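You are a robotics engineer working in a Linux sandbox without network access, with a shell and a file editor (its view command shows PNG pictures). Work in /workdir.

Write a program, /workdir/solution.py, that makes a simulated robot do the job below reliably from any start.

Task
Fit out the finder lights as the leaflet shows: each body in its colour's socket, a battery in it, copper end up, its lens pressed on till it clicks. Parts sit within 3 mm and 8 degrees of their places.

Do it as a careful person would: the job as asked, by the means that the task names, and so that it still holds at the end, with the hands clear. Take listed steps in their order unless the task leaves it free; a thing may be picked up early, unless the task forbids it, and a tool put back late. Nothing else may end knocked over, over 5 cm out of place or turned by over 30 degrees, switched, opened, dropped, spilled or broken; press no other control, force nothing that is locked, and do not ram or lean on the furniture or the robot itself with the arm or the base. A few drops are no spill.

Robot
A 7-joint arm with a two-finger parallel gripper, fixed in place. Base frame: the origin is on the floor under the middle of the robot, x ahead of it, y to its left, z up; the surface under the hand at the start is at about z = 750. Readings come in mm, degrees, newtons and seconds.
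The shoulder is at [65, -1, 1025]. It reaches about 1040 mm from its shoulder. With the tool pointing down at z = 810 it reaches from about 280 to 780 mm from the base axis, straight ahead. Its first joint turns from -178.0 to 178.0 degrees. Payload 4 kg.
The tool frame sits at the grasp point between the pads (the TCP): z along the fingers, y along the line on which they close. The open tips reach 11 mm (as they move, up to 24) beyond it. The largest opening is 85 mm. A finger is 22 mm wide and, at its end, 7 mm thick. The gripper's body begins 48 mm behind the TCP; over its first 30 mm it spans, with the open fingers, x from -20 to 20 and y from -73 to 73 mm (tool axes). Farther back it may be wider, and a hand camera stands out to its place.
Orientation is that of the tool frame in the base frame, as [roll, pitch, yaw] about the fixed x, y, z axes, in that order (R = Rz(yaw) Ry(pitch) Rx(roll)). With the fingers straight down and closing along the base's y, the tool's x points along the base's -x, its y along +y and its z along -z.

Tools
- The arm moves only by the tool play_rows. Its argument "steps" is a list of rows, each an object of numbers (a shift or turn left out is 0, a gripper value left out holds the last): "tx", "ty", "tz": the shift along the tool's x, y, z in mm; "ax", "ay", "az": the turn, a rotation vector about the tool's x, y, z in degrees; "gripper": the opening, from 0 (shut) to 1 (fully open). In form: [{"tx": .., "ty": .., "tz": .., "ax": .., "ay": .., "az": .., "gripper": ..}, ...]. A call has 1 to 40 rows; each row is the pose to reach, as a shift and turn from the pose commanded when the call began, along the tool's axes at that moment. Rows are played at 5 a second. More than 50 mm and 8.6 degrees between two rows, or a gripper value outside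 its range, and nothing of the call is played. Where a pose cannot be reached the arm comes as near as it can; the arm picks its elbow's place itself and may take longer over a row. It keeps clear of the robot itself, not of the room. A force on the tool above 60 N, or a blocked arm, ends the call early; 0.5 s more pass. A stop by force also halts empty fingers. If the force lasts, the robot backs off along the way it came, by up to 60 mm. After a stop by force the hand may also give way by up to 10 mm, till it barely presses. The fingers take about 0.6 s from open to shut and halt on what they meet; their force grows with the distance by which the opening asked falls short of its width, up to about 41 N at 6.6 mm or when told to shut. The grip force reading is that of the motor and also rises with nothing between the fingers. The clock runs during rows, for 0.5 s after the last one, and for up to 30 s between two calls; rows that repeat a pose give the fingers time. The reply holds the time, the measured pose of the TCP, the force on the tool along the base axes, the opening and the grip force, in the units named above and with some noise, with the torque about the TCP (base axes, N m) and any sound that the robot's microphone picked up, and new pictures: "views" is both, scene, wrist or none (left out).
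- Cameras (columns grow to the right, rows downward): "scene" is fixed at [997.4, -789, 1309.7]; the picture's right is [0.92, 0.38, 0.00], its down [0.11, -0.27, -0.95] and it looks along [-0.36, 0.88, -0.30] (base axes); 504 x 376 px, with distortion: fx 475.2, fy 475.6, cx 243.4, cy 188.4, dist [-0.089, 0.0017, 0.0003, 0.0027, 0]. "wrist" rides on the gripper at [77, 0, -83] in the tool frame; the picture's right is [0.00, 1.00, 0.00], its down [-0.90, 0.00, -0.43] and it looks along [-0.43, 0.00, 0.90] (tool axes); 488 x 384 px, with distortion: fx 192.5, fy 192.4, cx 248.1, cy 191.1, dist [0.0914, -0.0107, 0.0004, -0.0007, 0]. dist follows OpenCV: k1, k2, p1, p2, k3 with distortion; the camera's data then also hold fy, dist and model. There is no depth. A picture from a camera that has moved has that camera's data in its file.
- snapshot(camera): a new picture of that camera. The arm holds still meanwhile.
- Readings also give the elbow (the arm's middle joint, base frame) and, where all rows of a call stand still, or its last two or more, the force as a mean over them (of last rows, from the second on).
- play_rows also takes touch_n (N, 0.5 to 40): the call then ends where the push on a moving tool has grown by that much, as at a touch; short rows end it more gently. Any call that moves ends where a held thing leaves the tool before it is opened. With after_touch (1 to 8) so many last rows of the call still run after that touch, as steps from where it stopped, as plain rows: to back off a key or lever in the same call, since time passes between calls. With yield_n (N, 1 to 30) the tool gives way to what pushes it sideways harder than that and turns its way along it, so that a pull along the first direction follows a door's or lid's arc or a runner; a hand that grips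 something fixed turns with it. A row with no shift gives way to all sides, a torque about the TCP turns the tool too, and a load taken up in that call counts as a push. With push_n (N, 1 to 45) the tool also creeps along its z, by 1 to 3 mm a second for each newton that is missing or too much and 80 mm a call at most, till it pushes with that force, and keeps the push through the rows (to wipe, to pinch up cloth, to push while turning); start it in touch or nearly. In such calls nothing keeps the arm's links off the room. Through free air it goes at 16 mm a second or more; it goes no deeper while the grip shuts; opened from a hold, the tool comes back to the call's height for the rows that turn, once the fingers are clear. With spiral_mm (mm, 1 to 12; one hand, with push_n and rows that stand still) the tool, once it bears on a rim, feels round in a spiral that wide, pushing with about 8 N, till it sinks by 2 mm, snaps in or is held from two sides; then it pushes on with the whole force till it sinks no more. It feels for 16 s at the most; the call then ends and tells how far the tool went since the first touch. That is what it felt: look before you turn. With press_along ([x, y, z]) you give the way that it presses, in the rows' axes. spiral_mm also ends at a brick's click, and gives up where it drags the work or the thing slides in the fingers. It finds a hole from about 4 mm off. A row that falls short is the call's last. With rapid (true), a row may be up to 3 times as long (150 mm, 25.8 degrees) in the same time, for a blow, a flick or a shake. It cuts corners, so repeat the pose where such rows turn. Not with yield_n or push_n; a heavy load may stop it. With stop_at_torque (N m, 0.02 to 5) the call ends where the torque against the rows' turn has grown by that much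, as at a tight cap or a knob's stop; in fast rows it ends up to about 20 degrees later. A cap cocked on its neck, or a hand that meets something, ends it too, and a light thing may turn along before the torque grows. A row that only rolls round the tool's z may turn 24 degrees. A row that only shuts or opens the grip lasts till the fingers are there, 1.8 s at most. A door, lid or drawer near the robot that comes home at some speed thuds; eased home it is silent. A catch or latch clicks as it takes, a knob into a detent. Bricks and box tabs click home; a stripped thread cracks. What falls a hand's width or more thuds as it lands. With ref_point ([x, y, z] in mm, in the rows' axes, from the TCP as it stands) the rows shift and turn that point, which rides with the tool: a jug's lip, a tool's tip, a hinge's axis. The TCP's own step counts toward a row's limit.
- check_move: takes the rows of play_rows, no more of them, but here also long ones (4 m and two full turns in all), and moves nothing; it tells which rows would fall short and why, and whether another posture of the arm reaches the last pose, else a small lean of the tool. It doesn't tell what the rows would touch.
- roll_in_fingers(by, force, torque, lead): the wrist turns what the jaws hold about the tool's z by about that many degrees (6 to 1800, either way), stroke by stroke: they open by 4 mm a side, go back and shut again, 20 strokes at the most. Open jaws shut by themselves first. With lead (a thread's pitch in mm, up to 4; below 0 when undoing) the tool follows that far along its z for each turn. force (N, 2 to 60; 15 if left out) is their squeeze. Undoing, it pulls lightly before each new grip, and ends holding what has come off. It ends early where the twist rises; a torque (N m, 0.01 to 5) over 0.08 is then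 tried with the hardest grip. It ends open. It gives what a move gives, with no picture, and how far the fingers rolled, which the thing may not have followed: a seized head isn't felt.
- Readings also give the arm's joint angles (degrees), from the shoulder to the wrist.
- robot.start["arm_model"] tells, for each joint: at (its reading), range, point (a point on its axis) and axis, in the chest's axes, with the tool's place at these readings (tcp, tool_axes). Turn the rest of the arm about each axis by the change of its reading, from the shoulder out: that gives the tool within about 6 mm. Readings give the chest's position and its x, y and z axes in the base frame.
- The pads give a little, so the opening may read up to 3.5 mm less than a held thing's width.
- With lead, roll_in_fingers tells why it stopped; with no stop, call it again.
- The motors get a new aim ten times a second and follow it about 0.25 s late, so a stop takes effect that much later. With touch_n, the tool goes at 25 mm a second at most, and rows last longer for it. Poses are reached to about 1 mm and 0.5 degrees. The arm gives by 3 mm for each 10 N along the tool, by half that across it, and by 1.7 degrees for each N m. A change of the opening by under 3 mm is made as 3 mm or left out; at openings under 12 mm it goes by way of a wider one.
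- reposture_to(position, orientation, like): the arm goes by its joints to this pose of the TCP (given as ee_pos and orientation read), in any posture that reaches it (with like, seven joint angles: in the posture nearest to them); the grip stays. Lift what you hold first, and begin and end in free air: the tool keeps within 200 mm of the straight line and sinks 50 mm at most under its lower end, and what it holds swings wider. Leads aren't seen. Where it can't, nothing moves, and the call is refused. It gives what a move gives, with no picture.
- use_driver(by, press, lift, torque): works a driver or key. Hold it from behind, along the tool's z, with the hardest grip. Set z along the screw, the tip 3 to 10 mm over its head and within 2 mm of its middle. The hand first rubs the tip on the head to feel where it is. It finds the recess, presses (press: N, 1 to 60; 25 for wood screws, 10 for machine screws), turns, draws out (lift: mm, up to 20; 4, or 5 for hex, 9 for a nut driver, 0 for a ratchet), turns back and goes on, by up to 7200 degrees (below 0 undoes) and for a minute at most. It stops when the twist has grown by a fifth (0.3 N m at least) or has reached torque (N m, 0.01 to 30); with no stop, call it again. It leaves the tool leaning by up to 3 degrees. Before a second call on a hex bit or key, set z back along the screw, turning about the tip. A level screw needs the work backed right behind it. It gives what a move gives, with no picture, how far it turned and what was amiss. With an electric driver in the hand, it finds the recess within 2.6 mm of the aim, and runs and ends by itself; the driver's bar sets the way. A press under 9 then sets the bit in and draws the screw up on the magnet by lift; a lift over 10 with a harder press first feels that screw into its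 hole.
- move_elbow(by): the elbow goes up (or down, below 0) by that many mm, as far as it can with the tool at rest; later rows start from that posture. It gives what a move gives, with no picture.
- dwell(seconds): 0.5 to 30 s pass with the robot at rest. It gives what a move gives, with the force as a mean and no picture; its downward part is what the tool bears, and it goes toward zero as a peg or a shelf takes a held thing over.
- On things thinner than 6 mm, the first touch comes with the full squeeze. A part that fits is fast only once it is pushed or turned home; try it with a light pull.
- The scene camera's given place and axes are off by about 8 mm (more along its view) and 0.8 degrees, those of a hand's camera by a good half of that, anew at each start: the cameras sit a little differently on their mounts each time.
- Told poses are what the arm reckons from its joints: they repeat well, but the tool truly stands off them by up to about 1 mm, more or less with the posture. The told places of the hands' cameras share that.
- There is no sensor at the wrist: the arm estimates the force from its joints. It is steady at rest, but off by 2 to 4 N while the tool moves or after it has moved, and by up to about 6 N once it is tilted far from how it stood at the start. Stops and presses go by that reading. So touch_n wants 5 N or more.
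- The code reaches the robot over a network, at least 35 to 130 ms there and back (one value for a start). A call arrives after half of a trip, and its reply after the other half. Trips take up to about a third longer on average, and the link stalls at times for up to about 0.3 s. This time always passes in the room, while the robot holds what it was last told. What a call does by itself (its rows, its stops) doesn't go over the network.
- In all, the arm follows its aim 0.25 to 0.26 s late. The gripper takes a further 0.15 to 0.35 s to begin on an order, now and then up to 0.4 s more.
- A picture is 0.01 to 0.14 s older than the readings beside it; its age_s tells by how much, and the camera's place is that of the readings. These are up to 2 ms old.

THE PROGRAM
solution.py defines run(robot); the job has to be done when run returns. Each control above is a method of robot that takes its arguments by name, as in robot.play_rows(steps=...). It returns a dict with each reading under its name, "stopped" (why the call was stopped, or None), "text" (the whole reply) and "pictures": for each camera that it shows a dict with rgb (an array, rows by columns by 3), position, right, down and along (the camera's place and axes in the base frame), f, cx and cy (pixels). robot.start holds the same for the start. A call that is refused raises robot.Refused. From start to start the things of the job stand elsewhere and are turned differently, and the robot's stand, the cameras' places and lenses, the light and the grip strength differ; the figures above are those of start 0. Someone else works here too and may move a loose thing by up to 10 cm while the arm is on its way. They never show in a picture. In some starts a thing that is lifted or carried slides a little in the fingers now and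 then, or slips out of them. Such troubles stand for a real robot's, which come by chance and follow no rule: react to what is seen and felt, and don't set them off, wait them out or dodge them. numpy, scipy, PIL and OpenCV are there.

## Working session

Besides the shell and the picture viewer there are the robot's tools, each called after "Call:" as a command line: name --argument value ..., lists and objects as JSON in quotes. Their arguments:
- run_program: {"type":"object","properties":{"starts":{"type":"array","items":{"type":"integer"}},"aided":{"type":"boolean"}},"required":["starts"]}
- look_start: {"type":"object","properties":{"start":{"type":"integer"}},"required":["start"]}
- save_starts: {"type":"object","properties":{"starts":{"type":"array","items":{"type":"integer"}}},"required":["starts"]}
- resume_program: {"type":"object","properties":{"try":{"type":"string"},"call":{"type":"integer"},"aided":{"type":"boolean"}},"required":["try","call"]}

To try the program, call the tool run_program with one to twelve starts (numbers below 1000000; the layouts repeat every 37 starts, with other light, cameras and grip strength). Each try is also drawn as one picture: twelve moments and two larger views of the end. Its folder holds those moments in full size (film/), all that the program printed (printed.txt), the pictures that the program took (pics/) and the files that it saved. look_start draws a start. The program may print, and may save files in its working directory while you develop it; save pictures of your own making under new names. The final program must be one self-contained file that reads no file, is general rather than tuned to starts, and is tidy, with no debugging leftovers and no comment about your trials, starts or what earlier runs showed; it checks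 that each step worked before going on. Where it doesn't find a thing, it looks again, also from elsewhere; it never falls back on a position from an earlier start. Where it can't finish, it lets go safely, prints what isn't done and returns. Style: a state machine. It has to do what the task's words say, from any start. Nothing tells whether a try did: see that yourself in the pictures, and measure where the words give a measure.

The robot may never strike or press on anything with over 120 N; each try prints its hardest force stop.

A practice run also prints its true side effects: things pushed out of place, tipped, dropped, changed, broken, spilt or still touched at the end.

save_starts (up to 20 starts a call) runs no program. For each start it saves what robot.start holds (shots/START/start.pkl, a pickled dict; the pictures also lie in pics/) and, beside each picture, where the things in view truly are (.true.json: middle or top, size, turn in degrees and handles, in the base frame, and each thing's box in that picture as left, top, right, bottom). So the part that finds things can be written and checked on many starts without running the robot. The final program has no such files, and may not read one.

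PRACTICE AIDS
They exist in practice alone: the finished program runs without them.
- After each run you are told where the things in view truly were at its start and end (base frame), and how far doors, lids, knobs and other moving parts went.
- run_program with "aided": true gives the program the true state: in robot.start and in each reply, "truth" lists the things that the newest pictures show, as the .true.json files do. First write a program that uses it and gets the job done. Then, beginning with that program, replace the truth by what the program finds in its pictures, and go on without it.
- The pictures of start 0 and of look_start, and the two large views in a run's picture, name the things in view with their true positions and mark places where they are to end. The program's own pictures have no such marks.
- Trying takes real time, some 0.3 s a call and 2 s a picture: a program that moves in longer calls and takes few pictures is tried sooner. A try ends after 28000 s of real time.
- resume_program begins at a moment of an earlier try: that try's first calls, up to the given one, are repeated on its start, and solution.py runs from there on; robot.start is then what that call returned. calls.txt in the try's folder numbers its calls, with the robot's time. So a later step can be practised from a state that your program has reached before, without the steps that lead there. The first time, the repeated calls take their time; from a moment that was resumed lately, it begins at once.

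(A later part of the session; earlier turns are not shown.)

```bash
cd /workdir && ls && cat build.sh && cat src/a_geometry.py && cat src/b_vision.py
```

```text
ba0.py
build.sh
colstat.py
crop.py
devlib.py
geo0.py
geo1.py
mont.py
pics
runs
shots
solution.py
src
start0
t1.py
tab.py
v
vis0.py
#!/bin/sh
cd /workdir
cat src/a_geometry.py src/b_vision.py src/c_arm.py src/d_job.py > solution.py
[ "$1" = final ] || cat src/z_dev.py >> solution.py
python3 -c "import ast;ast.parse(open('/workdir/solution.py').read())"
"""Fit out the finder lights: bodies into the dock, batteries into the bodies, lenses on top.

Everything is found with the hand camera. Lengths are in mm, angles in degrees, forces in N.
"""
import enum
import itertools
from dataclasses import dataclass

import cv2
import numpy as np
from scipy.optimize import least_squares
from scipy.spatial.transform import Rotation

# ---------------------------------------------------------------------------- the kit

TABLE_Z = 750.0
COLOURS = ("red", "yellow", "green", "blue", "purple")
STEPS = ("body", "battery", "lens")  # the leaflet's order

# The dock's frame: origin in the middle of its top, x along the sockets, y towards the keyways.
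DOCK_SIZE = (250.0, 72.0, 30.0)
SOCKET_X = (-96.0, -48.0, 0.0, 48.0, 96.0)
SOCKET_DEPTH = 18.0
LABEL_SIZE = (29.8, 12.8)
LABEL_Y = -26.5
TRAY_SIZE = (560.0, 210.0)
TRAY_RIM = (8.0, 17.0)  # width, height over the tray's floor
RACK_CELL = (23.0, 19.0, 18.0)  # half length, half width and height of the rack round a battery
RACK_FLOOR = 2.0

# A part's frame: origin in the middle of its foot, z along its axis, x towards a body's clip.
RADIUS = {"body": 12.5, "battery": 7.0, "lens": 13.0}
HEIGHT = {"body": 40.0, "battery": 42.0, "lens": 26.0}
SHOULDER_Z = 35.0
NECK_RADIUS = 10.5
BORE_RADIUS = 7.75
BORE_FLOOR = 3.0
COPPER_Z = 31.5

# Hue range, least saturation, and the mix of red, green and blue that brings the colour out.
PAINT = {
    "red": ((-14, 13), 0.45, (1.0, -0.5, -0.5)),
    "yellow": ((36, 60), 0.50, (0.5, 0.5, -1.0)),
    "green": ((112, 145), 0.45, (-0.6, 1.0, -0.4)),
    "blue": ((208, 238), 0.48, (-0.8, -0.2, 1.0)),
    "purple": ((250, 295), 0.38, (0.4, -1.0, 0.6)),
    "copper": ((17, 46), 0.38, (1.0, -0.2, -0.8)),
}

UP = np.array([0.0, 0.0, 1.0])


# ---------------------------------------------------------------------------- geometry

def wrap(angle):
    return (angle + 180.0) % 360.0 - 180.0


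def heading(vector):
    return float(np.degrees(np.arctan2(vector[1], vector[0])))


def unit(vectors):
    return vectors / (np.linalg.norm(vectors, axis=-1, keepdims=True) + 1e-12)


def turn(rotation_vector):
    return Rotation.from_rotvec(rotation_vector, degrees=True).as_matrix()


class Pose:
    """A rigid placement: origin p and axes R (as columns)."""

    def __init__(self, p=(0.0, 0.0, 0.0), R=None):
        self.p = np.array(p, float)
        self.R = np.eye(3) if R is None else np.array(R, float)

    @classmethod
    def level(cls, p, yaw=0.0):
        return cls(p, turn([0.0, 0.0, yaw]))

    @classmethod
    def tool(cls, p, yaw, lean=0.0, roll=0.0):
        """Fingers down, the camera on the side of yaw, the tips leaning towards that side."""
        return cls(p, Rotation.from_euler("xyz", [180.0 + roll, -lean, yaw], degrees=True).as_matrix())

    def __matmul__(self, other):
        return Pose(self.apply(other.p), self.R @ other.R)

    def apply(self, points):
        return np.asarray(points, float) @ self.R.T + self.p

    def inverse(self):
        return Pose(-self.R.T @ self.p, self.R.T)

    def moved(self, shift):
        return Pose(self.p + shift, self.R)

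    def raised(self, height):
        return self.moved(height * UP)

    def at_height(self, z):
        return self.raised(z - self.p[2])

    def tool_angles(self):
        """Yaw, lean and roll, as Pose.tool takes them."""
        roll, pitch, yaw = Rotation.from_matrix(self.R).as_euler("xyz", degrees=True)
        return np.array([yaw, -pitch, wrap(roll - 180.0)])

    def angle_to(self, other):
        return float(np.degrees(Rotation.from_matrix(self.R.T @ other.R).magnitude()))

    @property
    def yaw(self):
        return heading(self.R[:, 0])

    @property
    def tilt(self):
        return float(np.degrees(np.arccos(np.clip(self.R[2, 2], -1.0, 1.0))))


def rings(*circles, count=40):
    """Points on circles about the z axis, each given as (radius, z)."""
    a = np.arange(count) * 2 * np.pi / count
    return np.vstack([np.c_[r * np.cos(a), r * np.sin(a), np.full(count, z)] for r, z in circles])


def grid(xs, ys, zs):
    return np.array(list(itertools.product(xs, ys, zs)), float)


def hull(pixels):
    return pixels[cv2.convexHull(pixels.astype(np.float32), returnPoints=False).ravel()]


def inside(polygon, pixels, margin=0.0):
    """Which pixels lie in a convex polygon, grown by a margin."""
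    normals = unit(np.roll(polygon, -1, 0) - polygon)[:, ::-1] * [1, -1]
    return (((pixels[:, None] - polygon) * normals).sum(2) < margin).all(1)


def overlap(a, b):
    """Intersection over union of two convex polygons."""
    a, b = a.astype(np.float32), b.astype(np.float32)
    both = cv2.intersectConvexConvex(a, b)[0]
    return both / (cv2.contourArea(a) + cv2.contourArea(b) - both + 1e-6)


def centroid(polygon):
    m = cv2.moments(polygon.astype(np.float32))
    return np.array([m["m10"], m["m01"]]) / m["m00"] if m["m00"] else polygon.mean(0)


def tip_reach(gap):
    """How far the finger tips stand beyond the TCP at an opening."""
    return float(np.sqrt(57.0 ** 2 - (gap / 2 - 6.5) ** 2) - 33.7)


def finger_solids(gap):
    """Convex point clouds of the fingers and their links, in the tool's frame."""
    y, tip = gap / 2, tip_reach(gap)
    finger = np.vstack([grid((-11, 11), (y, y + 7), (tip - 37, tip)),
                        grid((-8, 8), (y + 7, y + 14), (tip - 40, tip - 7))])
    links = np.vstack([grid((-18, 18), (y + 1, y + 14), (tip - 42,)),
                       grid((-13, 13), (y + 36,), (tip - 48,)),
                       grid((-20, 20), (y, 66), (-60,))])
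    return [solid * [1, side, 1] for solid in (finger, links) for side in (1, -1)]


_DOME = np.linspace(0.0, np.pi / 2, 7)
CLIP = grid((12.0, 17.3), (-4.0, 4.0), (6.5, 33.3))
BARREL = rings((RADIUS["body"], 0.0), (RADIUS["body"], SHOULDER_Z))
NECK = rings((NECK_RADIUS, SHOULDER_Z), (NECK_RADIUS, HEIGHT["body"]))
BORE = rings((BORE_RADIUS, HEIGHT["body"]))
CELL = rings((RADIUS["battery"], 0.0), (RADIUS["battery"], HEIGHT["battery"]))
COPPER = rings((RADIUS["battery"], COPPER_Z), (RADIUS["battery"], HEIGHT["battery"]))
COPPER_END = rings((RADIUS["battery"], HEIGHT["battery"]))
CAP = rings((RADIUS["lens"], 0.0), *zip(2.0 + 11.0 * np.cos(_DOME), 17.0 + 10.0 * np.sin(_DOME)))
SOLID = {"body": np.vstack([BARREL, NECK]), "battery": CELL, "lens": CAP}
PAINTED = {**SOLID, "battery": COPPER}


@dataclass(eq=False)
class Part:
    kind: str
    colour: str
    pose: Pose
    score: float = 0.0

    @property
    def name(self):
        return self.kind if self.kind == "battery" else f"{self.colour} {self.kind}"

    @property
    def middle(self):
        return self.pose.apply(UP * HEIGHT[self.kind] / 2)

    def at(self, pose):
        return Part(self.kind, self.colour, pose, self.score)


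# ---------------------------------------------------------------------------- pictures

class View:
    """A picture of the hand camera, with the camera's place and what the hand hides in it."""

    PALM_ROW = 0.86  # below this share of its height the picture shows the palm
    TINT_BIAS = 0.4  # px by which a round part's colour fades short of its outline

    def __init__(self, picture, tool, gap, mount):
        self.rgb = picture["rgb"].astype(np.float32)
        u, _, vt = np.linalg.svd(np.column_stack([picture[k] for k in ("right", "down", "along")]))
        self.told = Pose(picture["position"], u @ vt)
        self.focal = np.array([picture["f"], picture.get("fy", picture["f"])])
        self.centre = np.array([picture["cx"], picture["cy"]])
        self.dist = np.array(picture.get("dist", np.zeros(5)), float)
        self.tool, self.gap = tool, gap
        self.hsv = cv2.cvtColor(cv2.GaussianBlur(self.rgb, (0, 0), 0.8) / 255, cv2.COLOR_RGB2HSV)
        self.value = self.rgb.max(2)
        self.correct(mount)

    def correct(self, mount):
        """Apply the camera's offset on its mount: a shift and a rotation vector."""
        self.camera = self.told @ Pose(mount[:3], turn(mount[3:]))

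    def project(self, points):
        q = (np.asarray(points, float) - self.camera.p) @ self.camera.R
        x, y = (np.clip(q[..., i] / np.maximum(q[..., 2], 1e-3), -2.2, 2.2) for i in (0, 1))
        k1, k2, p1, p2, k3 = self.dist
        r2 = x * x + y * y
        q2 = np.minimum(r2, 3.0)
        k = 1 + q2 * (k1 + q2 * (k2 + q2 * k3))
        bent = [x * k + 2 * p1 * x * y + p2 * (r2 + 2 * x * x), y * k + 2 * p2 * x * y + p1 * (r2 + 2 * y * y)]
        return np.stack(bent, -1) * self.focal + self.centre

    def on_plane(self, pixels, z):
        """Where the rays of pixels meet a level plane."""
        flat = (np.asarray(pixels, float).reshape(-1, 1, 2) - self.centre) / self.focal
        xy = cv2.undistortPoints(flat, np.eye(3), self.dist).reshape(-1, 2)
        rays = np.c_[xy, np.ones(len(xy))] @ self.camera.R.T
        points = self.camera.p + rays * ((z - self.camera.p[2]) / np.minimum(rays[:, 2], -1e-3))[:, None]
        return points.reshape(np.shape(pixels)[:-1] + (3,))

    def outline(self, points):
        return hull(self.project(points))

    def shows(self, pixels, margin=1.5):
        """Which pixels are in the picture and not behind the hand."""
        rows, columns = self.value.shape
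        free = (pixels > 4).all(1) & (pixels[:, 0] < columns - 5) & (pixels[:, 1] < rows * self.PALM_ROW)
        for solid in finger_solids(self.gap):
            free &= ~inside(self.outline(self.tool.apply(solid)), pixels, margin)
        return free

    def tint(self, colour):
        return self.rgb @ np.array(PAINT[colour][2], np.float32)

    def painted(self, colour, pale=1.0):
        (low, high), saturation, _ = PAINT[colour]
        h, s, v = cv2.split(self.hsv)
        return (((h - low) % 360 <= high - low) & (s > pale * saturation) & (s * v > 0.045)).astype(np.uint8)

    def blobs(self, colour, least=12, pale=1.0):
        """Convex outlines of the patches of a colour."""
        mask = cv2.morphologyEx(self.painted(colour, pale), cv2.MORPH_CLOSE, np.ones((3, 3), np.uint8))
        found = cv2.findContours(mask, cv2.RETR_EXTERNAL, cv2.CHAIN_APPROX_SIMPLE)[0]
        corners = grid((-0.4, 0.4), (-0.4, 0.4), (0,))[:, :2]
        outlines = [hull((c.reshape(-1, 1, 2) + corners).reshape(-1, 2)) for c in found if len(c) > 3]
        return [o for o in outlines if cv2.contourArea(o.astype(np.float32)) >= least]


def sample(image, pixels):
    table = np.asarray(pixels, np.float32).reshape(len(pixels), -1, 2)
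    values = cv2.remap(image, table[..., 0], table[..., 1], cv2.INTER_LINEAR, borderMode=cv2.BORDER_REPLICATE)
    return values.reshape(np.shape(pixels)[:-1] + image.shape[2:])


@dataclass
class Edges:
    """Points of a model, each with the line in the picture on which it should lie."""
    view: View
    points: np.ndarray
    pixels: np.ndarray
    normals: np.ndarray
    sought: int

    def misses(self, pose):
        return ((self.view.project(pose.apply(self.points)) - self.pixels) * self.normals).sum(1)


def find_edges(view, image, points, pixels, normals, reach, least, bias=0.0):
    """Look along each normal, by up to reach px, for the steepest fall of the image."""
    if not len(points):
        return Edges(view, points, pixels, normals, 0)
    steps = np.arange(-reach - 2.5, reach + 2.51, 0.5)
    lines = pixels[:, None] + steps[:, None] * normals[:, None]
    along = (normals[:, ::-1] * [1, -1])[:, None]
    profiles = sum(sample(image, lines + side * along) for side in (-1, 0, 1)) / 3
    falls, steps = profiles[:, :-2] - profiles[:, 2:], steps[1:-1]
    window = np.argmax(falls[:, 4:-4], 1)[:, None] + np.arange(9)
    falls = np.take_along_axis(falls, window, 1)
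    weights = np.maximum(falls - 0.35 * falls[:, 4:5], 0) + 1e-9
    offsets = (weights * steps[window]).sum(1) / weights.sum(1) + bias
    good = falls[:, 4] > least
    return Edges(view, points[good], (pixels + offsets[:, None] * normals)[good], normals[good], len(points))


def contour(view, pose, cloud):
    """Evenly spaced points of a convex cloud's outline: model points, pixels, outward normals."""
    pixels = view.project(pose.apply(cloud))
    order = cv2.convexHull(pixels.astype(np.float32), returnPoints=False).ravel()
    sides = np.roll(pixels[order], -1, 0) - pixels[order]
    ends = np.r_[0.0, np.cumsum(np.linalg.norm(sides, axis=1))]
    marks = np.arange(0.5, ends[-1], 1.5)
    k = np.searchsorted(ends, marks) - 1
    share = ((marks - ends[k]) / (ends[k + 1] - ends[k]))[:, None]
    points = cloud[order[k]] * (1 - share) + cloud[np.roll(order, -1)[k]] * share
    return points, view.project(pose.apply(points)), unit(sides[k])[:, ::-1] * [1, -1]


def agreement(edges, pose):
    """The share of the edge points in sight that the pictures bear out."""
    hits = sum(int((np.abs(e.misses(pose)) < 1.0).sum()) for e in edges)
    return hits / max(sum(e.sought for e in edges), 20)


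# ---------------------------------------------------------------------------- the dock

def rectangle(x, y, width, depth, spacing):
    """Points along a level rectangle's sides, and their outward directions."""
    points, outward = [], []
    for side in (-1, 1):
        for a in np.arange(-width / 2 + 2, width / 2 - 1.9, spacing):
            points.append([x + a, y + side * depth / 2, 0])
            outward.append([0, side, 0])
        for a in np.arange(-depth / 2 + 2, depth / 2 - 1.9, spacing):
            points.append([x + side * width / 2, y + a, 0])
            outward.append([side, 0, 0])
    return np.array(points, float), np.array(outward, float)


def dock_edges(view, dock, reach, covers=()):
    """The edges of the labels and of the dock's top; all go from white to darker."""
    labels = [rectangle(x, LABEL_Y, *LABEL_SIZE, 2.8) for x in SOCKET_X]
    rim = rectangle(0, 0, *DOCK_SIZE[:2], 6.0)
    points = np.vstack([p for p, _ in labels] + [rim[0]])
    darker = np.vstack([-d for _, d in labels] + [rim[1]])
    pixels = view.project(dock.apply(points))
    along = unit(view.project(dock.apply(points + 0.1 * np.cross(darker, UP))) - pixels)
    normals = along[:, ::-1] * [1, -1]
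    normals *= np.sign(((view.project(dock.apply(points + 0.1 * darker)) - pixels) * normals).sum(1))[:, None]
    free = view.shows(pixels, 3.0)
    for cloud in covers:
        free &= ~inside(view.outline(cloud), pixels, 3.0)
    return find_edges(view, view.rgb.min(2), points[free], pixels[free], normals[free], reach, 6.0)


def fit_dock(views, dock, reaches, covers=(), mount=None):
    """Fit the dock's place; with a mount given, the camera's offset as well.

    Returns the dock, the mount and how well the pictures agree.
    """
    x = np.r_[dock.p, dock.yaw, [] if mount is None else mount]
    start, spread = x.copy(), np.array([30, 30, 8, 10, 8, 8, 8, 1, 1, 1])[:len(x)]

    def place(x):
        for view in views if mount is not None else ():
            view.correct(x[4:])
        return Pose.level(x[:3], x[3])

    def misses(x):
        pose = place(x)
        return np.concatenate([e.misses(pose) for e in edges] + [(x - start) / spread])

    for reach in reaches:
        edges = [dock_edges(view, place(x), reach, covers) for view in views]
        x = least_squares(misses, x, loss="cauchy", f_scale=max(0.3, reach / 5), x_scale="jac").x
    return place(x), x[4:], agreement(edges, place(x))


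def read_labels(view, z):
    """Coloured patches of a label's size, as (colour, place) on the plane at height z."""
    labels = []
    for colour in COLOURS:
        for blob in view.blobs(colour, pale=0.62):
            flat = view.on_plane(blob, z)[:, :2].astype(np.float32)
            short, long = sorted(cv2.minAreaRect(flat)[1])
            if 20 < long < 40 and 6 < short < 19:
                labels.append((colour, centroid(flat)))
    return labels


def find_dock(view, z):
    """Find the row of five labels. Returns the dock and its sockets' colours, or None."""
    labels = read_labels(view, z)
    best, best_score = None, 0.55
    for (_, a), (_, b) in itertools.permutations(labels, 2):
        if abs(np.linalg.norm(b - a) / (SOCKET_X[-1] - SOCKET_X[0]) - 1) > 0.15:
            continue
        row = [min(labels, key=lambda label: np.linalg.norm(label[1] - spot)) for spot in np.linspace(a, b, 5)]
        colours = [colour for colour, _ in row]
        if len(set(colours)) < 5 or np.abs(np.array([p for _, p in row]) - np.linspace(a, b, 5)).max() > 8:
            continue
        guess = Pose.level([*(a + b) / 2, z], heading(b - a)) @ Pose([0, -LABEL_Y, 0])
        dock, _, score = fit_dock([view], guess, (5, 3, 2))
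        if score > best_score:
            best, best_score = (dock, colours), score
    return best


def find_tray(views, dock):
    """The middle of the grey tray round the dock, in the dock's frame."""
    step, length, width = 2.0, *TRAY_SIZE
    xs, ys = np.arange(-length, length, step), np.arange(-width, width, step)
    points = dock.apply(grid(xs, ys, (TRAY_RIM[1] - DOCK_SIZE[2],)))
    total, count = np.zeros(len(points)), np.zeros(len(points))
    for view in views:
        pixels = view.project(points)
        seen = view.shows(pixels)
        saturation = sample(view.hsv[..., 1].copy(), pixels.reshape(len(xs), -1, 2)).ravel()
        total += seen * np.where(saturation < 0.25, 1.0, -1.5)
        count += seen
    grey = (total / np.maximum(count, 1)).reshape(len(xs), len(ys))
    score = cv2.blur(grey, (int(width / step), int(length / step)))
    score[np.abs(xs) > (length - DOCK_SIZE[0]) / 2] = -np.inf
    score[:, np.abs(ys) > (width - DOCK_SIZE[1]) / 2] = -np.inf
    i, j = np.unravel_index(np.argmax(score), score.shape)
    return np.array([xs[i], ys[j]])


# ---------------------------------------------------------------------------- the parts

def part_edges(view, part, reach, covers=(), above=-1.0, shaft=False):
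    """A part's edges in a picture, but for those behind the covers or lower on it than above."""
    pose, tint = part.pose, view.tint(part.colour)
    hidden = [view.outline(cloud) for cloud in covers]

    def seek(cloud, image, behind=(), least=3.0, bias=0.0, inward=False):
        points, pixels, normals = contour(view, pose, cloud)
        free = view.shows(pixels) & (points[:, 2] > above)
        for polygon in hidden + [view.outline(pose.apply(other)) for other in behind]:
            free &= ~inside(polygon, pixels, 1.5)
        normals = -normals if inward else normals
        return find_edges(view, image, points[free], pixels[free], normals[free], reach, least, bias)

    if part.kind == "lens":
        return [seek(CAP, tint, bias=View.TINT_BIAS)]
    if part.kind == "battery":
        edges = [seek(COPPER, tint, bias=View.TINT_BIAS / 2)]
        if shaft:
            edges.append(seek(CELL, view.value, behind=[COPPER], inward=True))
        return edges
    edges = [seek(BARREL, tint, behind=[NECK, CLIP], bias=View.TINT_BIAS),
             seek(NECK, tint, behind=[BARREL, CLIP], bias=View.TINT_BIAS)]
    eye = pose.inverse().apply(view.camera.p)
    if unit(eye - UP * HEIGHT["body"])[2] > 0.3:
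        edges.append(seek(BORE, view.value, inward=True))
    edges.append(seek(CLIP, view.value + tint, behind=[] if eye[0] > RADIUS["body"] else [BARREL],
                      least=5.0, inward=True))
    return edges


def fit_part(views, part, spread, axes=np.eye(3), pivot=0.0, reaches=(4, 2, 1.5), **options):
    """Move a part's model onto its edges.

    spread tells how far it may be off along the three axes, about the first two (through the
    point at height pivot) and about its own. Returns it with the pictures' agreement as score.
    """
    spread, centre = np.array(spread, float), part.pose.apply(UP * pivot)

    def place(x):
        shift, rotation = axes @ (x[:3] * spread[:3]), turn(axes[:, :2] @ (x[3:5] * spread[3:5]))
        return Pose(centre + shift + rotation @ (part.pose.p - centre),
                    rotation @ part.pose.R @ turn(UP * x[5] * spread[5] * (part.kind == "body")))

    def misses(x):
        pose = place(x)
        errors = np.concatenate([e.misses(pose) for e in edges])
        scale = max(0.4, reach / 4)
        return np.r_[np.sign(errors) * scale * np.sqrt(np.log1p((errors / scale) ** 2)), x]

    x = np.zeros(6)
    for reach in reaches:
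        edges = [e for view in views for e in part_edges(view, part.at(place(x)), reach, **options)]
        x = least_squares(misses, x, method="lm", max_nfev=200).x
    return Part(part.kind, part.colour, place(x), agreement(edges, place(x)))


def match_blob(view, blob, part):
    """Slide a part over its plane till it covers a blob; its score is their overlap."""
    cloud, pose = PAINTED[part.kind], part.pose
    z = pose.apply(cloud)[:, 2].mean()
    goal = view.on_plane(centroid(blob), z)
    pose = pose.moved(goal - pose.apply(cloud).mean(0))
    pose = pose.moved(goal - view.on_plane(centroid(view.outline(pose.apply(cloud))), z))
    return Part(part.kind, part.colour, pose, overlap(blob, view.outline(pose.apply(cloud))))


def find_clip(views, body):
    """Turn a body about its axis till its clip lies on what is black in the pictures."""
    heights = np.linspace(12, 32, 6)
    faces = [(grid((17.3,), (-2.5, 0, 2.5), heights), (1, 0, 0)),
             (grid((14, 16), (4,), heights), (0, 1, 0)), (grid((14, 16), (-4,), heights), (0, -1, 0)),
             (grid((14, 16), (-2.5, 0, 2.5), (33.3,)), (0, 0, 1))]
    points = np.vstack([p for p, _ in faces])
    normals = np.vstack([np.tile(n, (len(p), 1)) for p, n in faces])
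    poses = [body.pose @ Pose.level((0, 0, 0), a) for a in range(0, 360, 5)]
    scores = np.zeros(len(poses))
    for view in views:
        halo = view.project(body.pose.apply(rings((26.0, 30.0))))
        level = np.percentile(sample(view.value, halo), 60)
        black = np.clip(2.5 - 4.0 * (view.value + 2 * np.abs(view.tint(body.colour))) / level, -1, 1)
        barrel = view.outline(body.pose.apply(BARREL))
        pixels = np.array([view.project(pose.apply(points)) for pose in poses])
        flat = pixels.reshape(-1, 2)
        seen = view.shows(flat).reshape(len(poses), -1)
        overlaid = inside(barrel, flat, 1.0).reshape(len(poses), -1)
        for k, pose in enumerate(poses):
            sight = unit(pose.inverse().apply(view.camera.p) - points)
            in_front = (sight * normals).sum(1) * (seen[k] & ~(overlaid[k] & (sight[:, 0] < 0)))
            scores[k] += (np.maximum(in_front, 0) * sample(black, pixels[k])).sum()
    return body.at(poses[int(np.argmax(scores))])
```

```bash
cd /workdir && cat src/c_arm.py && cat src/d_job.py && cat src/z_dev.py
```

```text
# ---------------------------------------------------------------------------- the arm

class Stopped(Exception):
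    """A move ended before its goal."""


class Arm:
    """Moves in the base frame, on top of the robot's relative rows."""

    ROWS_PER_CALL = 20
    WRIST_TURN = 150.0  # how far the camera may be turned from facing the robot

    def __init__(self, robot):
        self.robot = robot
        self.reply = robot.start
        self.aim = self.pose
        model = robot.start["arm_model"]
        joints = np.array(model["point"], float)
        self.shoulder = np.array(robot.start["chest position"]) + [joints[0, 0], joints[0, 1], joints[1, 2]]
        self.span = 0.985 * (np.linalg.norm(joints[3] - joints[1]) + np.linalg.norm(joints[5] - joints[3]))
        self.hand_length = float(np.linalg.norm(model["tcp"] - joints[5]))

    @property
    def pose(self):
        return Pose(self.reply["ee_pos"], Rotation.from_euler("xyz", self.reply["orientation"], degrees=True).as_matrix())

    @property
    def gap(self):
        return self.reply["finger_gap"]

    def bearing(self, point):
        return heading(point - self.shoulder)

    def wrist(self, pose):
        return pose.apply(-self.hand_length * UP)

    def wrist_turn(self, pose):
        return wrap(pose.yaw - self.bearing(self.wrist(pose)))

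    def reaches(self, *poses):
        return all(0.42 * self.span < np.linalg.norm(self.wrist(pose) - self.shoulder) < self.span
                   and abs(self.wrist_turn(pose)) < self.WRIST_TURN for pose in poses)

    def line(self, start, goal, step, ease=True):
        """Poses from start to goal; the hand turns the way that keeps the last joint in range."""
        a, b = start.tool_angles(), goal.tool_angles()
        last_joint = self.reply["joint angles"][6]
        wound = self.wrist_turn(start)
        if abs(wound) > self.WRIST_TURN:
            wound = last_joint + wrap(wound - last_joint)
        swing = wrap(self.bearing(self.wrist(goal)) - self.bearing(self.wrist(start)))
        change = np.r_[self.wrist_turn(goal) - wound + swing, b[1:] - a[1:]]
        count = max(np.linalg.norm(goal.p - start.p) / step, np.linalg.norm(change) / 7.5)
        speeds = np.ones(max(int(np.ceil(count)), 1))
        if ease and count > 1:
            speeds = np.r_[0.4, speeds, 0.4]
        return [Pose.tool(start.p + share * (goal.p - start.p), *(a + share * change))
                for share in np.cumsum(speeds) / speeds.sum()]

    def play(self, poses, gap=None, **options):
        """Play one call's rows, and keep track of the pose that the robot now aims for."""
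        start, back, rows = self.aim, self.aim.inverse(), []
        for pose in poses:
            relative = back @ pose
            values = np.r_[relative.p, Rotation.from_matrix(relative.R).as_rotvec(degrees=True)]
            rows.append(dict(zip(("tx", "ty", "tz", "ax", "ay", "az"), values.round(4).tolist())))
            if gap is not None:
                rows[-1]["gripper"] = min(gap / 85.0, 1.0)
        self.reply = self.robot.play_rows(steps=rows, **options)
        self.aim = poses[-1]
        if self.reply["stopped"]:
            way = unit(self.aim.p - start.p)
            self.aim = Pose(start.p + way * (way @ (self.pose.p - start.p)), self.aim.R)
            if np.linalg.norm(self.aim.p - self.pose.p) > 4 or self.aim.angle_to(self.pose) > 2:
                self.aim = self.pose
        return self.reply["stopped"]

    def follow(self, goals, gap=None, step=42.0):
        """Go through free air by way of some poses."""
        poses = []
        for goal in goals:
            poses += self.line(poses[-1] if poses else self.aim, goal, step)
        poses.append(poses[-1])
        for chunk in np.array_split(np.arange(len(poses)), -(-len(poses) // self.ROWS_PER_CALL)):
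            why = self.play([poses[i] for i in chunk], gap)
            if why:
                raise Stopped(why)
            miss = np.linalg.norm(self.pose.p - self.aim.p)
            if miss > 15 or self.pose.angle_to(self.aim) > 5:
                self.aim = self.pose
                raise Stopped("the arm fell short of its goal")
        gain = 1.0 if miss > 2 else 0.2
        error = Rotation.from_matrix(self.pose.R @ self.aim.R.T).as_rotvec(degrees=True)
        self.aim = Pose(self.aim.p + gain * (self.pose.p - self.aim.p), turn(gain * error) @ self.aim.R)

    def travel(self, goal, clear_z, gap=None, step=42.0):
        """Go to a pose, keeping the TCP at least at clear_z while it moves sideways."""
        stops = [self.aim.at_height(clear_z)] if self.aim.p[2] < clear_z - 1 else []
        if goal.p[2] < clear_z - 1:
            stops.append(goal.at_height(clear_z))
        self.follow(stops + [goal], gap, step)

    def feel(self, goal, force, step):
        """Go straight on till the goal or a touch. Returns whether the call ended early."""
        step = max(step, np.linalg.norm(goal.p - self.aim.p) / 38)
        return bool(self.play(self.line(self.aim, goal, step, ease=False) + [goal], touch_n=force))

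    def grip(self, gap):
        self.play([self.aim], gap)

    def heard_click(self):
        return "click" in self.reply["text"].lower()


# ---------------------------------------------------------------------------- the job

class State(enum.Enum):
    FIND_DOCK = enum.auto()
    CALIBRATE = enum.auto()
    SURVEY = enum.auto()
    CHOOSE = enum.auto()
    APPROACH = enum.auto()
    GRASP = enum.auto()
    ALIGN = enum.auto()
    INSERT = enum.auto()
    VERIFY = enum.auto()
    INSPECT = enum.auto()
    FINISH = enum.auto()


class GiveUp(Exception):
    """The job cannot go on."""


@dataclass(eq=False)
class Socket:
    colour: str
    x: float
    filled: int = 0  # how many of the leaflet's steps are done in it
    body: Pose = None  # where its body stands, in the dock's frame


TIP_HEIGHT = {"body": 21.5, "battery": 31.0, "lens": 3.5}  # of the finger tips over a held part's foot
SEAT_Z = {"body": 0.0, "battery": BORE_FLOOR, "lens": SHOULDER_Z}  # of a fitted part's foot over the body's
STAND_OFF = 40.0


def grasp_in_part(kind, yaw, lean):
    """The tool's pose in the frame of a part that it holds."""
    tool = Pose.tool((0, 0, 0), yaw, lean)
    tip = tip_reach(2 * RADIUS[kind])
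    tool = tool.moved(-tool.apply([0, 0, tip - 7]))
    return tool.raised(TIP_HEIGHT[kind] - tool.apply(grid((-11, 11), (0,), (tip,)))[:, 2].min())


def hand_points(gap):
    """Points on the fingers, the palm and the camera, in the tool's frame."""
    y, tip = gap / 2, tip_reach(gap)
    half = np.vstack([grid((-11, 0, 11), (y, y + 7), (tip, tip - 12, tip - 24, tip - 36)),
                      grid((-8, 8), (y + 13,), (tip - 8, tip - 20, tip - 32)),
                      grid((-19, 0, 19), (y + 2, y + 18, y + 36), (tip - 42, tip - 56)),
                      grid((-20, 0, 20), (0, 22, 44, 66), (-48, -63)),
                      grid((-40, 0, 40), (0, 20, 40), (-78, -100, -125, -150)),
                      grid((60, 80, 100), (0, 22), (-72, -95))])
    return np.vstack([half, half * [1, -1, 1]])


class Job:
    def __init__(self, robot):
        self.robot = robot
        self.arm = Arm(robot)
        self.mount = np.zeros(6)
        self.camera_in_tool = self.arm.pose.inverse() @ View(robot.start["pictures"]["wrist"], self.arm.pose, self.arm.gap, self.mount).told
        self.dock = None
        self.sockets = []
        self.tray = np.zeros(2)
        self.rack = []
        self.loose = []
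        self.socket = None
        self.part = None
        self.in_hand = None
        self.tries = {}

    # ------------------------------------------------------------------ knowledge

    @property
    def floor(self):
        return self.dock.p[2] - DOCK_SIZE[2]

    @property
    def clear_z(self):
        """The height from which on nothing in the kit is in the way."""
        return self.dock.p[2] - SOCKET_DEPTH + SHOULDER_Z + HEIGHT["lens"] + 8

    def seat(self, socket, kind):
        """Where a part belongs."""
        body = socket.body or Pose.level((socket.x, 0, -SOCKET_DEPTH), 90)
        return self.dock @ body @ Pose(UP * SEAT_Z[kind])

    def fitted(self):
        """The parts that are in the dock."""
        return [Part(kind, "copper" if kind == "battery" else socket.colour, self.seat(socket, kind))
                for socket in self.sockets for kind in STEPS[:socket.filled]]

    def clearance(self, points, but=()):
        """How near points in the base frame come to the kit's things."""
        q = self.dock.inverse().apply(points)
        z = points[:, 2] - self.floor

        def to_box(middle, half, top):
            flat = np.linalg.norm(np.maximum(np.abs(q[:, :2] - middle) - half, 0), axis=1)
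            return np.maximum(flat, z - top)

        beyond_rim = (np.abs(q[:, :2] - self.tray) - np.array(TRAY_SIZE) / 2).max(1)
        distances = [np.maximum(np.abs(beyond_rim + TRAY_RIM[0] / 2) - TRAY_RIM[0] / 2, z - TRAY_RIM[1]),
                     to_box(np.zeros(2), np.array(DOCK_SIZE[:2]) / 2, DOCK_SIZE[2])]
        distances += [to_box(cell, RACK_CELL[:2], RACK_CELL[2]) for cell in self.rack]
        for part in self.loose + self.fitted():
            if part not in but:
                local = part.pose.inverse().apply(points)
                radius = RADIUS[part.kind] + 5 * (part.kind == "body") * (local[:, 0] > 0)
                distances.append(np.maximum(np.linalg.norm(local[:, :2], axis=1) - radius,
                                            np.abs(local[:, 2] - HEIGHT[part.kind] / 2) - HEIGHT[part.kind] / 2))
        return float(np.min(distances))

    def count_try(self, what, limit):
        self.tries[what] = self.tries.get(what, 0) + 1
        if self.tries[what] > limit:
            raise GiveUp(f"too many attempts to {what}")
        return self.tries[what]

    # ------------------------------------------------------------------ looking

    def look(self):
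        picture = self.robot.snapshot(camera="wrist")["pictures"]["wrist"]
        return View(picture, self.arm.pose, self.arm.gap, self.mount)

    def look_at(self, point, distance, swing=0.0, lean=10.0):
        """Take a picture with a point above the fingers in it, from as near as the arm reaches."""
        yaw = self.arm.bearing(point) + swing
        tool = Pose.tool((0, 0, 0), yaw, lean)
        camera = tool @ self.camera_in_tool
        tool = tool.moved(point - camera.apply(distance * unit(np.array([0.0, -0.15, 1.0]))))
        tool = tool.at_height(max(tool.p[2], point[2] + 70))
        outward = unit((point - self.arm.shoulder) * [1, 1, 0])
        for shift in sorted(range(-300, 150, 5), key=abs):
            if self.arm.reaches(tool.moved(shift * outward)):
                self.arm.travel(tool.moved(shift * outward), point[2] + 70, gap=85)
                break
        return self.look()

    def on_label(self, view, blob):
        q = self.dock.inverse().apply(view.on_plane(blob, self.dock.p[2]))
        return (np.abs(q[:, 0]) < DOCK_SIZE[0] / 2).all() and (np.abs(q[:, 1] - LABEL_Y) < LABEL_SIZE[1]).all()

    def on_tray(self, point):
        return (np.abs(self.dock.inverse().apply(point)[:2] - self.tray) < np.array(TRAY_SIZE) / 2).all()

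    def find_parts(self, view, colours=tuple(PAINT)):
        """The loose parts that a picture shows whole."""
        found = []
        taken = [view.outline(part.pose.apply(SOLID[part.kind])) for part in self.fitted()]
        for colour in colours:
            for blob in view.blobs(colour, least=25):
                if (view.shows(blob, 0.0).mean() < 0.85 or self.on_label(view, blob)
                        or any(inside(polygon, centroid(blob)[None], 2.0)[0] for polygon in taken)):
                    continue
                if colour == "copper":
                    guesses = [Part("battery", colour, Pose(UP * (self.floor + RACK_FLOOR)))]
                else:
                    guesses = [Part(kind, colour, Pose(UP * self.floor)) for kind in ("body", "lens")]
                best = None
                for guess in guesses:
                    guess = match_blob(view, blob, guess)
                    if guess.score < 0.6 or not self.on_tray(guess.pose.p):
                        continue
                    part = find_clip([view], guess) if guess.kind == "body" else guess
                    part = fit_part([view], part, (5, 5, 0.2, 0.1, 0.1, 10))
                    part.score *= guess.score
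                    if part.score > (best.score if best else 0.42):
                        best = part
                if best:
                    found.append(best)
        return found

    def remember(self, parts):
        for part in parts:
            self.loose = [old for old in self.loose if old.name != part.name
                          or (part.kind == "battery" and np.linalg.norm(old.middle - part.middle) > 12)] + [part]

    # ------------------------------------------------------------------ planning

    def over(self, tool, held):
        """The tool's pose, raised so that a part which it holds clears the kit."""
        return tool.raised(self.clear_z - (tool @ held).p[2])

    def stand_off(self, tool, held):
        return self.over(tool, held).moved(-STAND_OFF * unit(tool.R[:, 0] * [1, 1, 0]))

    def placing(self, kind, held):
        """The tool's pose that brings a held part to its seat."""
        seat = self.seat(self.socket, kind)
        if kind == "body":
            return seat @ held.inverse()
        return seat @ Pose.level((0, 0, 0), -held.inverse().yaw) @ held.inverse()

    def plan_grasp(self, part):
        """The best grasp that the arm reaches at both ends: its yaw in the base frame, and its lean."""
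        if part.kind == "body":
            yaws = [(part.pose.yaw + back + off, abs(off) / 3 + back / 9) for back in (0, 180) for off in range(-20, 21, 10)]
        else:
            yaws = [(self.dock.yaw + 90 + off, abs(off) / 30) for off in range(-180, 180, 15)]
        hand = hand_points(self.opening(part.kind))
        best, least = None, np.inf
        for (yaw, cost), lean in itertools.product(yaws, range(0, 36, 5)):
            grasp = grasp_in_part(part.kind, yaw - part.pose.yaw, lean)
            held, pick = grasp.inverse(), part.pose @ grasp
            place = self.placing(part.kind, held)
            cost += lean / 2
            if cost < least and self.arm.reaches(pick, self.over(pick, held), place, self.over(place, held)):
                room = self.clearance(pick.apply(hand), but=[part])
                cost += 4 * max(7 - room, 0)
                if room > 0.5 and cost < least:
                    best, least = (yaw, lean), cost
        return best

    @staticmethod
    def opening(kind):
        return 2 * RADIUS[kind] + 14

    # ------------------------------------------------------------------ states

    def find_dock(self):
        z = TABLE_Z + DOCK_SIZE[2] + 4
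        first = float(np.clip(self.arm.bearing(self.arm.pose.p), 0, 70))
        for distance, swing in itertools.product((330, 250), (0, -40, 40, -80, 80, -120)):
            point = Pose.level(self.arm.shoulder, first + swing).apply([600, 0, 0])
            found = find_dock(self.look_at(np.r_[point[:2], z], distance), z)
            if found:
                self.dock = found[0]
                self.sockets = [Socket(colour, x) for colour, x in zip(found[1], SOCKET_X)]
                return State.CALIBRATE
        raise GiveUp("the dock was not found")

    def calibrate(self):
        """Work out how the camera sits on the hand, from the dock seen from several sides."""
        self.count_try("calibrate the camera", 3)
        views, docks = [], []
        for distance, swing, lean in ((200, 0, 32), (215, 65, 8), (190, 0, -5), (215, -65, 8)):
            view = self.look_at(self.dock.p, distance, swing, lean)
            found = find_dock(view, self.dock.p[2])
            dock, _, score = fit_dock([view], found[0] if found else self.dock, (8, 4, 2))
            if score > 0.6:
                views.append(view)
                docks.append(dock)
        if len(views) < 4:
            return State.FIND_DOCK
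        edges_dock = Pose.level(np.mean([d.p for d in docks], 0), docks[0].yaw)
        dock, mount, score = fit_dock(views, edges_dock, (12, 8, 4, 2, 1.5), mount=self.mount)
        print("mount", mount.round(2), dock.p.round(2), round(dock.yaw, 2), score)
        if score < 0.85:
            return State.FIND_DOCK
        self.dock, self.mount = dock, mount
        return State.SURVEY

    def survey(self):
        """Look over the whole tray and list the loose parts."""
        self.count_try("find the parts", 12)
        views = [self.look_at(self.dock.apply([x, -40, 0]), 220) for x in (190, 0, -190)]
        if not self.rack:
            self.tray = find_tray(views, self.dock)
        found = [part for view in views for part in self.find_parts(view)]
        self.loose = []
        self.remember(sorted(found, key=lambda part: part.score))
        if not self.rack:
            self.rack = [self.dock.inverse().apply(p.pose.p)[:2] for p in self.loose if p.kind == "battery"]
        print("tray", self.tray, [(p.name, p.pose.p.round(1).tolist(), round(p.pose.yaw), round(p.score, 2)) for p in self.loose])
        return State.CHOOSE

    def choose(self):
        """Take up the next part in the leaflet's order."""
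        self.socket = min(self.sockets, key=lambda socket: socket.filled)
        if self.socket.filled == len(STEPS):
            return State.INSPECT
        kind = STEPS[self.socket.filled]
        fitting = [p for p in self.loose if p.kind == kind and p.colour in (self.socket.colour, "copper")]
        if not fitting:
            return State.SURVEY
        self.part = min(fitting, key=lambda p: np.linalg.norm(p.pose.p - self.seat(self.socket, kind).p))
        return State.APPROACH

    def approach(self):
        """Hover over the part till a picture shows it where the hand expects it."""
        self.count_try(f"pick the {self.part.name} for the {self.socket.colour} light", 10)
        plan = self.plan_grasp(self.part)
        if plan is None:
            raise GiveUp(f"the {self.part.name} cannot be reached")
        self.grasp_pose = self.part.pose @ grasp_in_part(self.part.kind, plan[0] - self.part.pose.yaw, plan[1])
        hover = self.grasp_pose.raised(HEIGHT[self.part.kind] - TIP_HEIGHT[self.part.kind] + 10)
        self.arm.travel(hover, self.clear_z + 24, gap=self.opening(self.part.kind))
        seen = [p for p in self.find_parts(self.look(), [self.part.colour]) if p.kind == self.part.kind]
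        if not seen:
            return State.SURVEY
        part = min(seen, key=lambda p: np.linalg.norm(p.pose.p - self.part.pose.p))
        off = np.linalg.norm(part.pose.p - self.part.pose.p)
        turned = wrap(part.pose.yaw - self.part.pose.yaw) * (part.kind == "body")
        print(part.name, "plan", plan, "seen", part.pose.p.round(1), round(off, 1), round(turned, 1), round(part.score, 2))
        self.loose.remove(self.part)
        self.remember([part])
        self.part = part
        if off > 4 or abs(turned) > 12:
            return State.APPROACH
        self.grasp_pose = part.pose @ grasp_in_part(part.kind, plan[0] + turned - part.pose.yaw, plan[1])
        return State.GRASP

    def see_in_hand(self, view, spread, **options):
        tool = view.tool
        held = self.part.at(tool @ self.in_hand)
        axes = np.column_stack([np.cross(tool.R[:, 1], held.pose.R[:, 2]), tool.R[:, 1], held.pose.R[:, 2]])
        return fit_part([view], held, spread, axes, TIP_HEIGHT[held.kind] + 7, **options)

    def grasp(self):
        kind = self.part.kind
        self.arm.follow([self.grasp_pose.at_height(self.arm.aim.p[2] - 4)])
        if self.arm.feel(self.grasp_pose, 9, 5):
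            print("touch on the way down", self.arm.reply["stopped"])
            self.arm.follow([self.arm.aim.raised(30)])
            return State.APPROACH
        self.arm.grip(0)
        if abs(self.arm.gap - 2 * RADIUS[kind] + 1) > 3:
            print("missed", self.arm.gap)
            self.arm.grip(self.opening(kind))
            self.arm.follow([self.arm.aim.raised(30)])
            return State.APPROACH
        view = self.look()
        self.in_hand = view.tool.inverse() @ self.part.pose
        held = self.see_in_hand(view, (2, 2, 0.3, 0.3, 0.5, 5))
        show("gripped", self, view.tool.inverse() @ held.pose, held.score)
        self.in_hand = view.tool.inverse() @ held.pose
        self.loose.remove(self.part)
        return State.ALIGN

    def holding(self):
        return self.arm.gap > 2 * RADIUS[self.part.kind] - 4.5

    def align(self):
        """Carry the part to its socket and measure both in one picture."""
        kind = self.part.kind
        self.count_try(f"fit the {self.part.name} of the {self.socket.colour} light", 6)
        goal = self.stand_off(self.placing(kind, self.in_hand), self.in_hand)
        self.arm.travel(goal, min(goal.p[2], self.over(self.arm.aim, self.in_hand).p[2]), step=30)
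        view = self.look()
        held = self.see_in_hand(view, (2, 0.5, 2, 0.5, 3, 3), shaft=True)
        show("free", self, view.tool.inverse() @ held.pose, held.score)
        held = self.see_in_hand(view, (1, 0.5, 0.3, 0.5, 0.5, 3), shaft=True)
        show("tight", self, view.tool.inverse() @ held.pose, held.score)
        self.in_hand = view.tool.inverse() @ held.pose
        covers = [part.pose.apply(SOLID[part.kind]) for part in self.fitted() + [held]]
        dock, _, score = fit_dock([view], self.dock, (4, 2, 1.5), covers)
        print("dock", dock.p.round(2), round(dock.yaw, 2), round(score, 2))
        if score < 0.6:
            raise GiveUp("the dock has moved")
        self.dock = dock
        if kind != "body":
            self.see_body(view, self.socket, [covers[-1]])
        return State.INSERT

    def see_body(self, view, socket, covers=(), spread=(0.4, 0.4, 0.3, 1.5, 1.5, 3)):
        covers = list(covers) + [self.dock.apply(grid((socket.x - 15, socket.x + 15), (LABEL_Y - 6.5, LABEL_Y + 6.5), (0,)))]
        if socket.filled > 1:
            covers.append(self.seat(socket, "battery").apply(COPPER[COPPER[:, 2] > 35]))
        ideal = self.dock @ Pose.level((socket.x, 0, -SOCKET_DEPTH), 90)
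        body = fit_part([view], Part("body", socket.colour, ideal), spread, self.dock.R, 9, covers=covers, above=SOCKET_DEPTH + 2)
        rel = ideal.inverse() @ body.pose
        print("  body top", (rel.apply(UP * 40) - UP * 40).round(2), "tilt", round(rel.tilt, 1), "yaw", round(rel.yaw, 1), round(body.score, 2))
        if body.score > 0.5:
            socket.body = self.dock.inverse() @ Pose(body.pose.apply(UP * HEIGHT["body"]) - UP * HEIGHT["body"], ideal.R)
        return body

    def insert(self):
        kind = self.part.kind
        home = self.placing(kind, self.in_hand)
        rim = {"body": SOCKET_DEPTH, "battery": HEIGHT["body"] - BORE_FLOOR, "lens": HEIGHT["body"] - SHOULDER_Z}[kind]
        self.arm.travel(home.raised(rim + (10 if kind == "lens" else 4)), self.arm.aim.p[2], step=20)
        view = self.look()
        held = self.see_in_hand(view, (1, 0.5, 0.3, 0.5, 0.5, 3), shaft=True)
        show("above", self, view.tool.inverse() @ held.pose, held.score)
        end = {"body": -2, "battery": rim - TIP_HEIGHT["battery"] + 2, "lens": -2}[kind]
        touched = self.arm.feel(home.raised(end), 8, 2)
        left = self.arm.pose.p[2] - home.p[2]
        print("  touched", touched, "left", round(left, 1), "side", (self.arm.pose.p - home.p)[:2].round(1), self.arm.reply["wrist_force"])
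        if kind == "lens":
            self.look()
            self.arm.feel(home.raised(-12), 32, 1)
            left = self.arm.pose.p[2] - home.p[2]
            print("  pressed", round(left, 1), self.arm.reply["wrist_force"], self.arm.heard_click())
        if left > max(end, 0) + 3:
            return State.ALIGN
        self.arm.grip(2 * RADIUS[kind] + 9)
        self.socket.filled += 1
        return State.VERIFY

    def verify(self):
        kind = self.part.kind
        self.in_hand = None
        z = self.clear_z + 24
        self.arm.travel(self.arm.aim.at_height(z).moved(-20 * unit(self.arm.aim.R[:, 0] * [1, 1, 0])), z)
        view = self.look()
        if kind == "body":
            self.see_body(view, self.socket, spread=(0.4, 0.4, 3, 1.5, 1.5, 3))
        else:
            seat = self.seat(self.socket, kind)
            part = fit_part([view], self.part.at(seat), (0.5, 0.5, 3, 1, 1, 0), above=36 if kind == "battery" else 1)
            print("  verify", (part.pose.p - seat.p).round(2), round(part.score, 2))
        return State.CHOOSE

    def inspect(self):
        self.look_at(self.dock.p, 200, 0, -25)
        self.look_at(self.dock.p, 200, 0, 25)
        return State.FINISH

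    def run(self):
        state = State.FIND_DOCK
        try:
            while state is not State.FINISH:
                state = getattr(self, state.name.lower())()
        except (GiveUp, Stopped) as problem:
            print("not done:", problem)
            self.look()
            self.arm.follow([self.arm.aim.raised(30)])
            self.look_at(self.dock.p, 220)


def show(tag, job, new, score):
    rel = job.in_hand.inverse() @ new
    t = job.in_hand.R @ (rel.apply(UP * 30) - UP * 30)
    foot = new.p - job.in_hand.p
    print(" ", tag, "foot", new.p.round(2), "d", foot.round(2), "dtop", t.round(2), "rot", Rotation.from_matrix(new.R @ job.in_hand.R.T).as_rotvec(degrees=True).round(1), round(score, 2), job.arm.gap)


def run(robot):
    Job(robot).run()


import pickle as _pickle
np.set_printoptions(suppress=True, linewidth=200)
_KNOWN = ('clock','ee_pos','orientation','wrist_force','torque','finger_gap','finger_force','joint angles','elbow','chest position','chest axes',"joints allow a turn about the tool's z of",'mean force','taken')
class _Logged:
    def __init__(s, robot):
        s.robot = robot; s.start = robot.start; s.Refused = robot.Refused; s.f = open('log.pkl', 'wb'); s.n = 0; s.state = ''
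        s.keep('start', {}, robot.start)
    def keep(s, name, kw, r):
        q = dict(r)
        if q.get('pictures'):
            q['pictures'] = {c: {k: v for k, v in p.items() if k != 'rgb'} for c, p in r['pictures'].items()}
        _pickle.dump((s.n, name, kw, q, s.state), s.f); s.f.flush(); s.n += 1
    def __getattr__(s, name):
        def call(**kw):
            r = getattr(s.robot, name)(**kw)
            extra = [l[:150] for l in r['text'].split('\n') if l.split(':')[0] not in _KNOWN and 'as much as was asked' not in l]
            if extra: print(f'    [{s.n} {s.state}]', extra, r.get('ee_pos'), r.get('finger_gap'))
            s.keep(name, kw, r)
            return r
        return call
def _wrap(name):
    f = getattr(Job, name)
    def g(self):
        self.robot.state = name
        if name in ('approach', 'survey'): print(f'[{self.robot.n}] {name}')
        return f(self)
    setattr(Job, name, g)
for _s in State:
    if hasattr(Job, _s.name.lower()): _wrap(_s.name.lower())
_run = run
def run(robot):
    _run(_Logged(robot))
```

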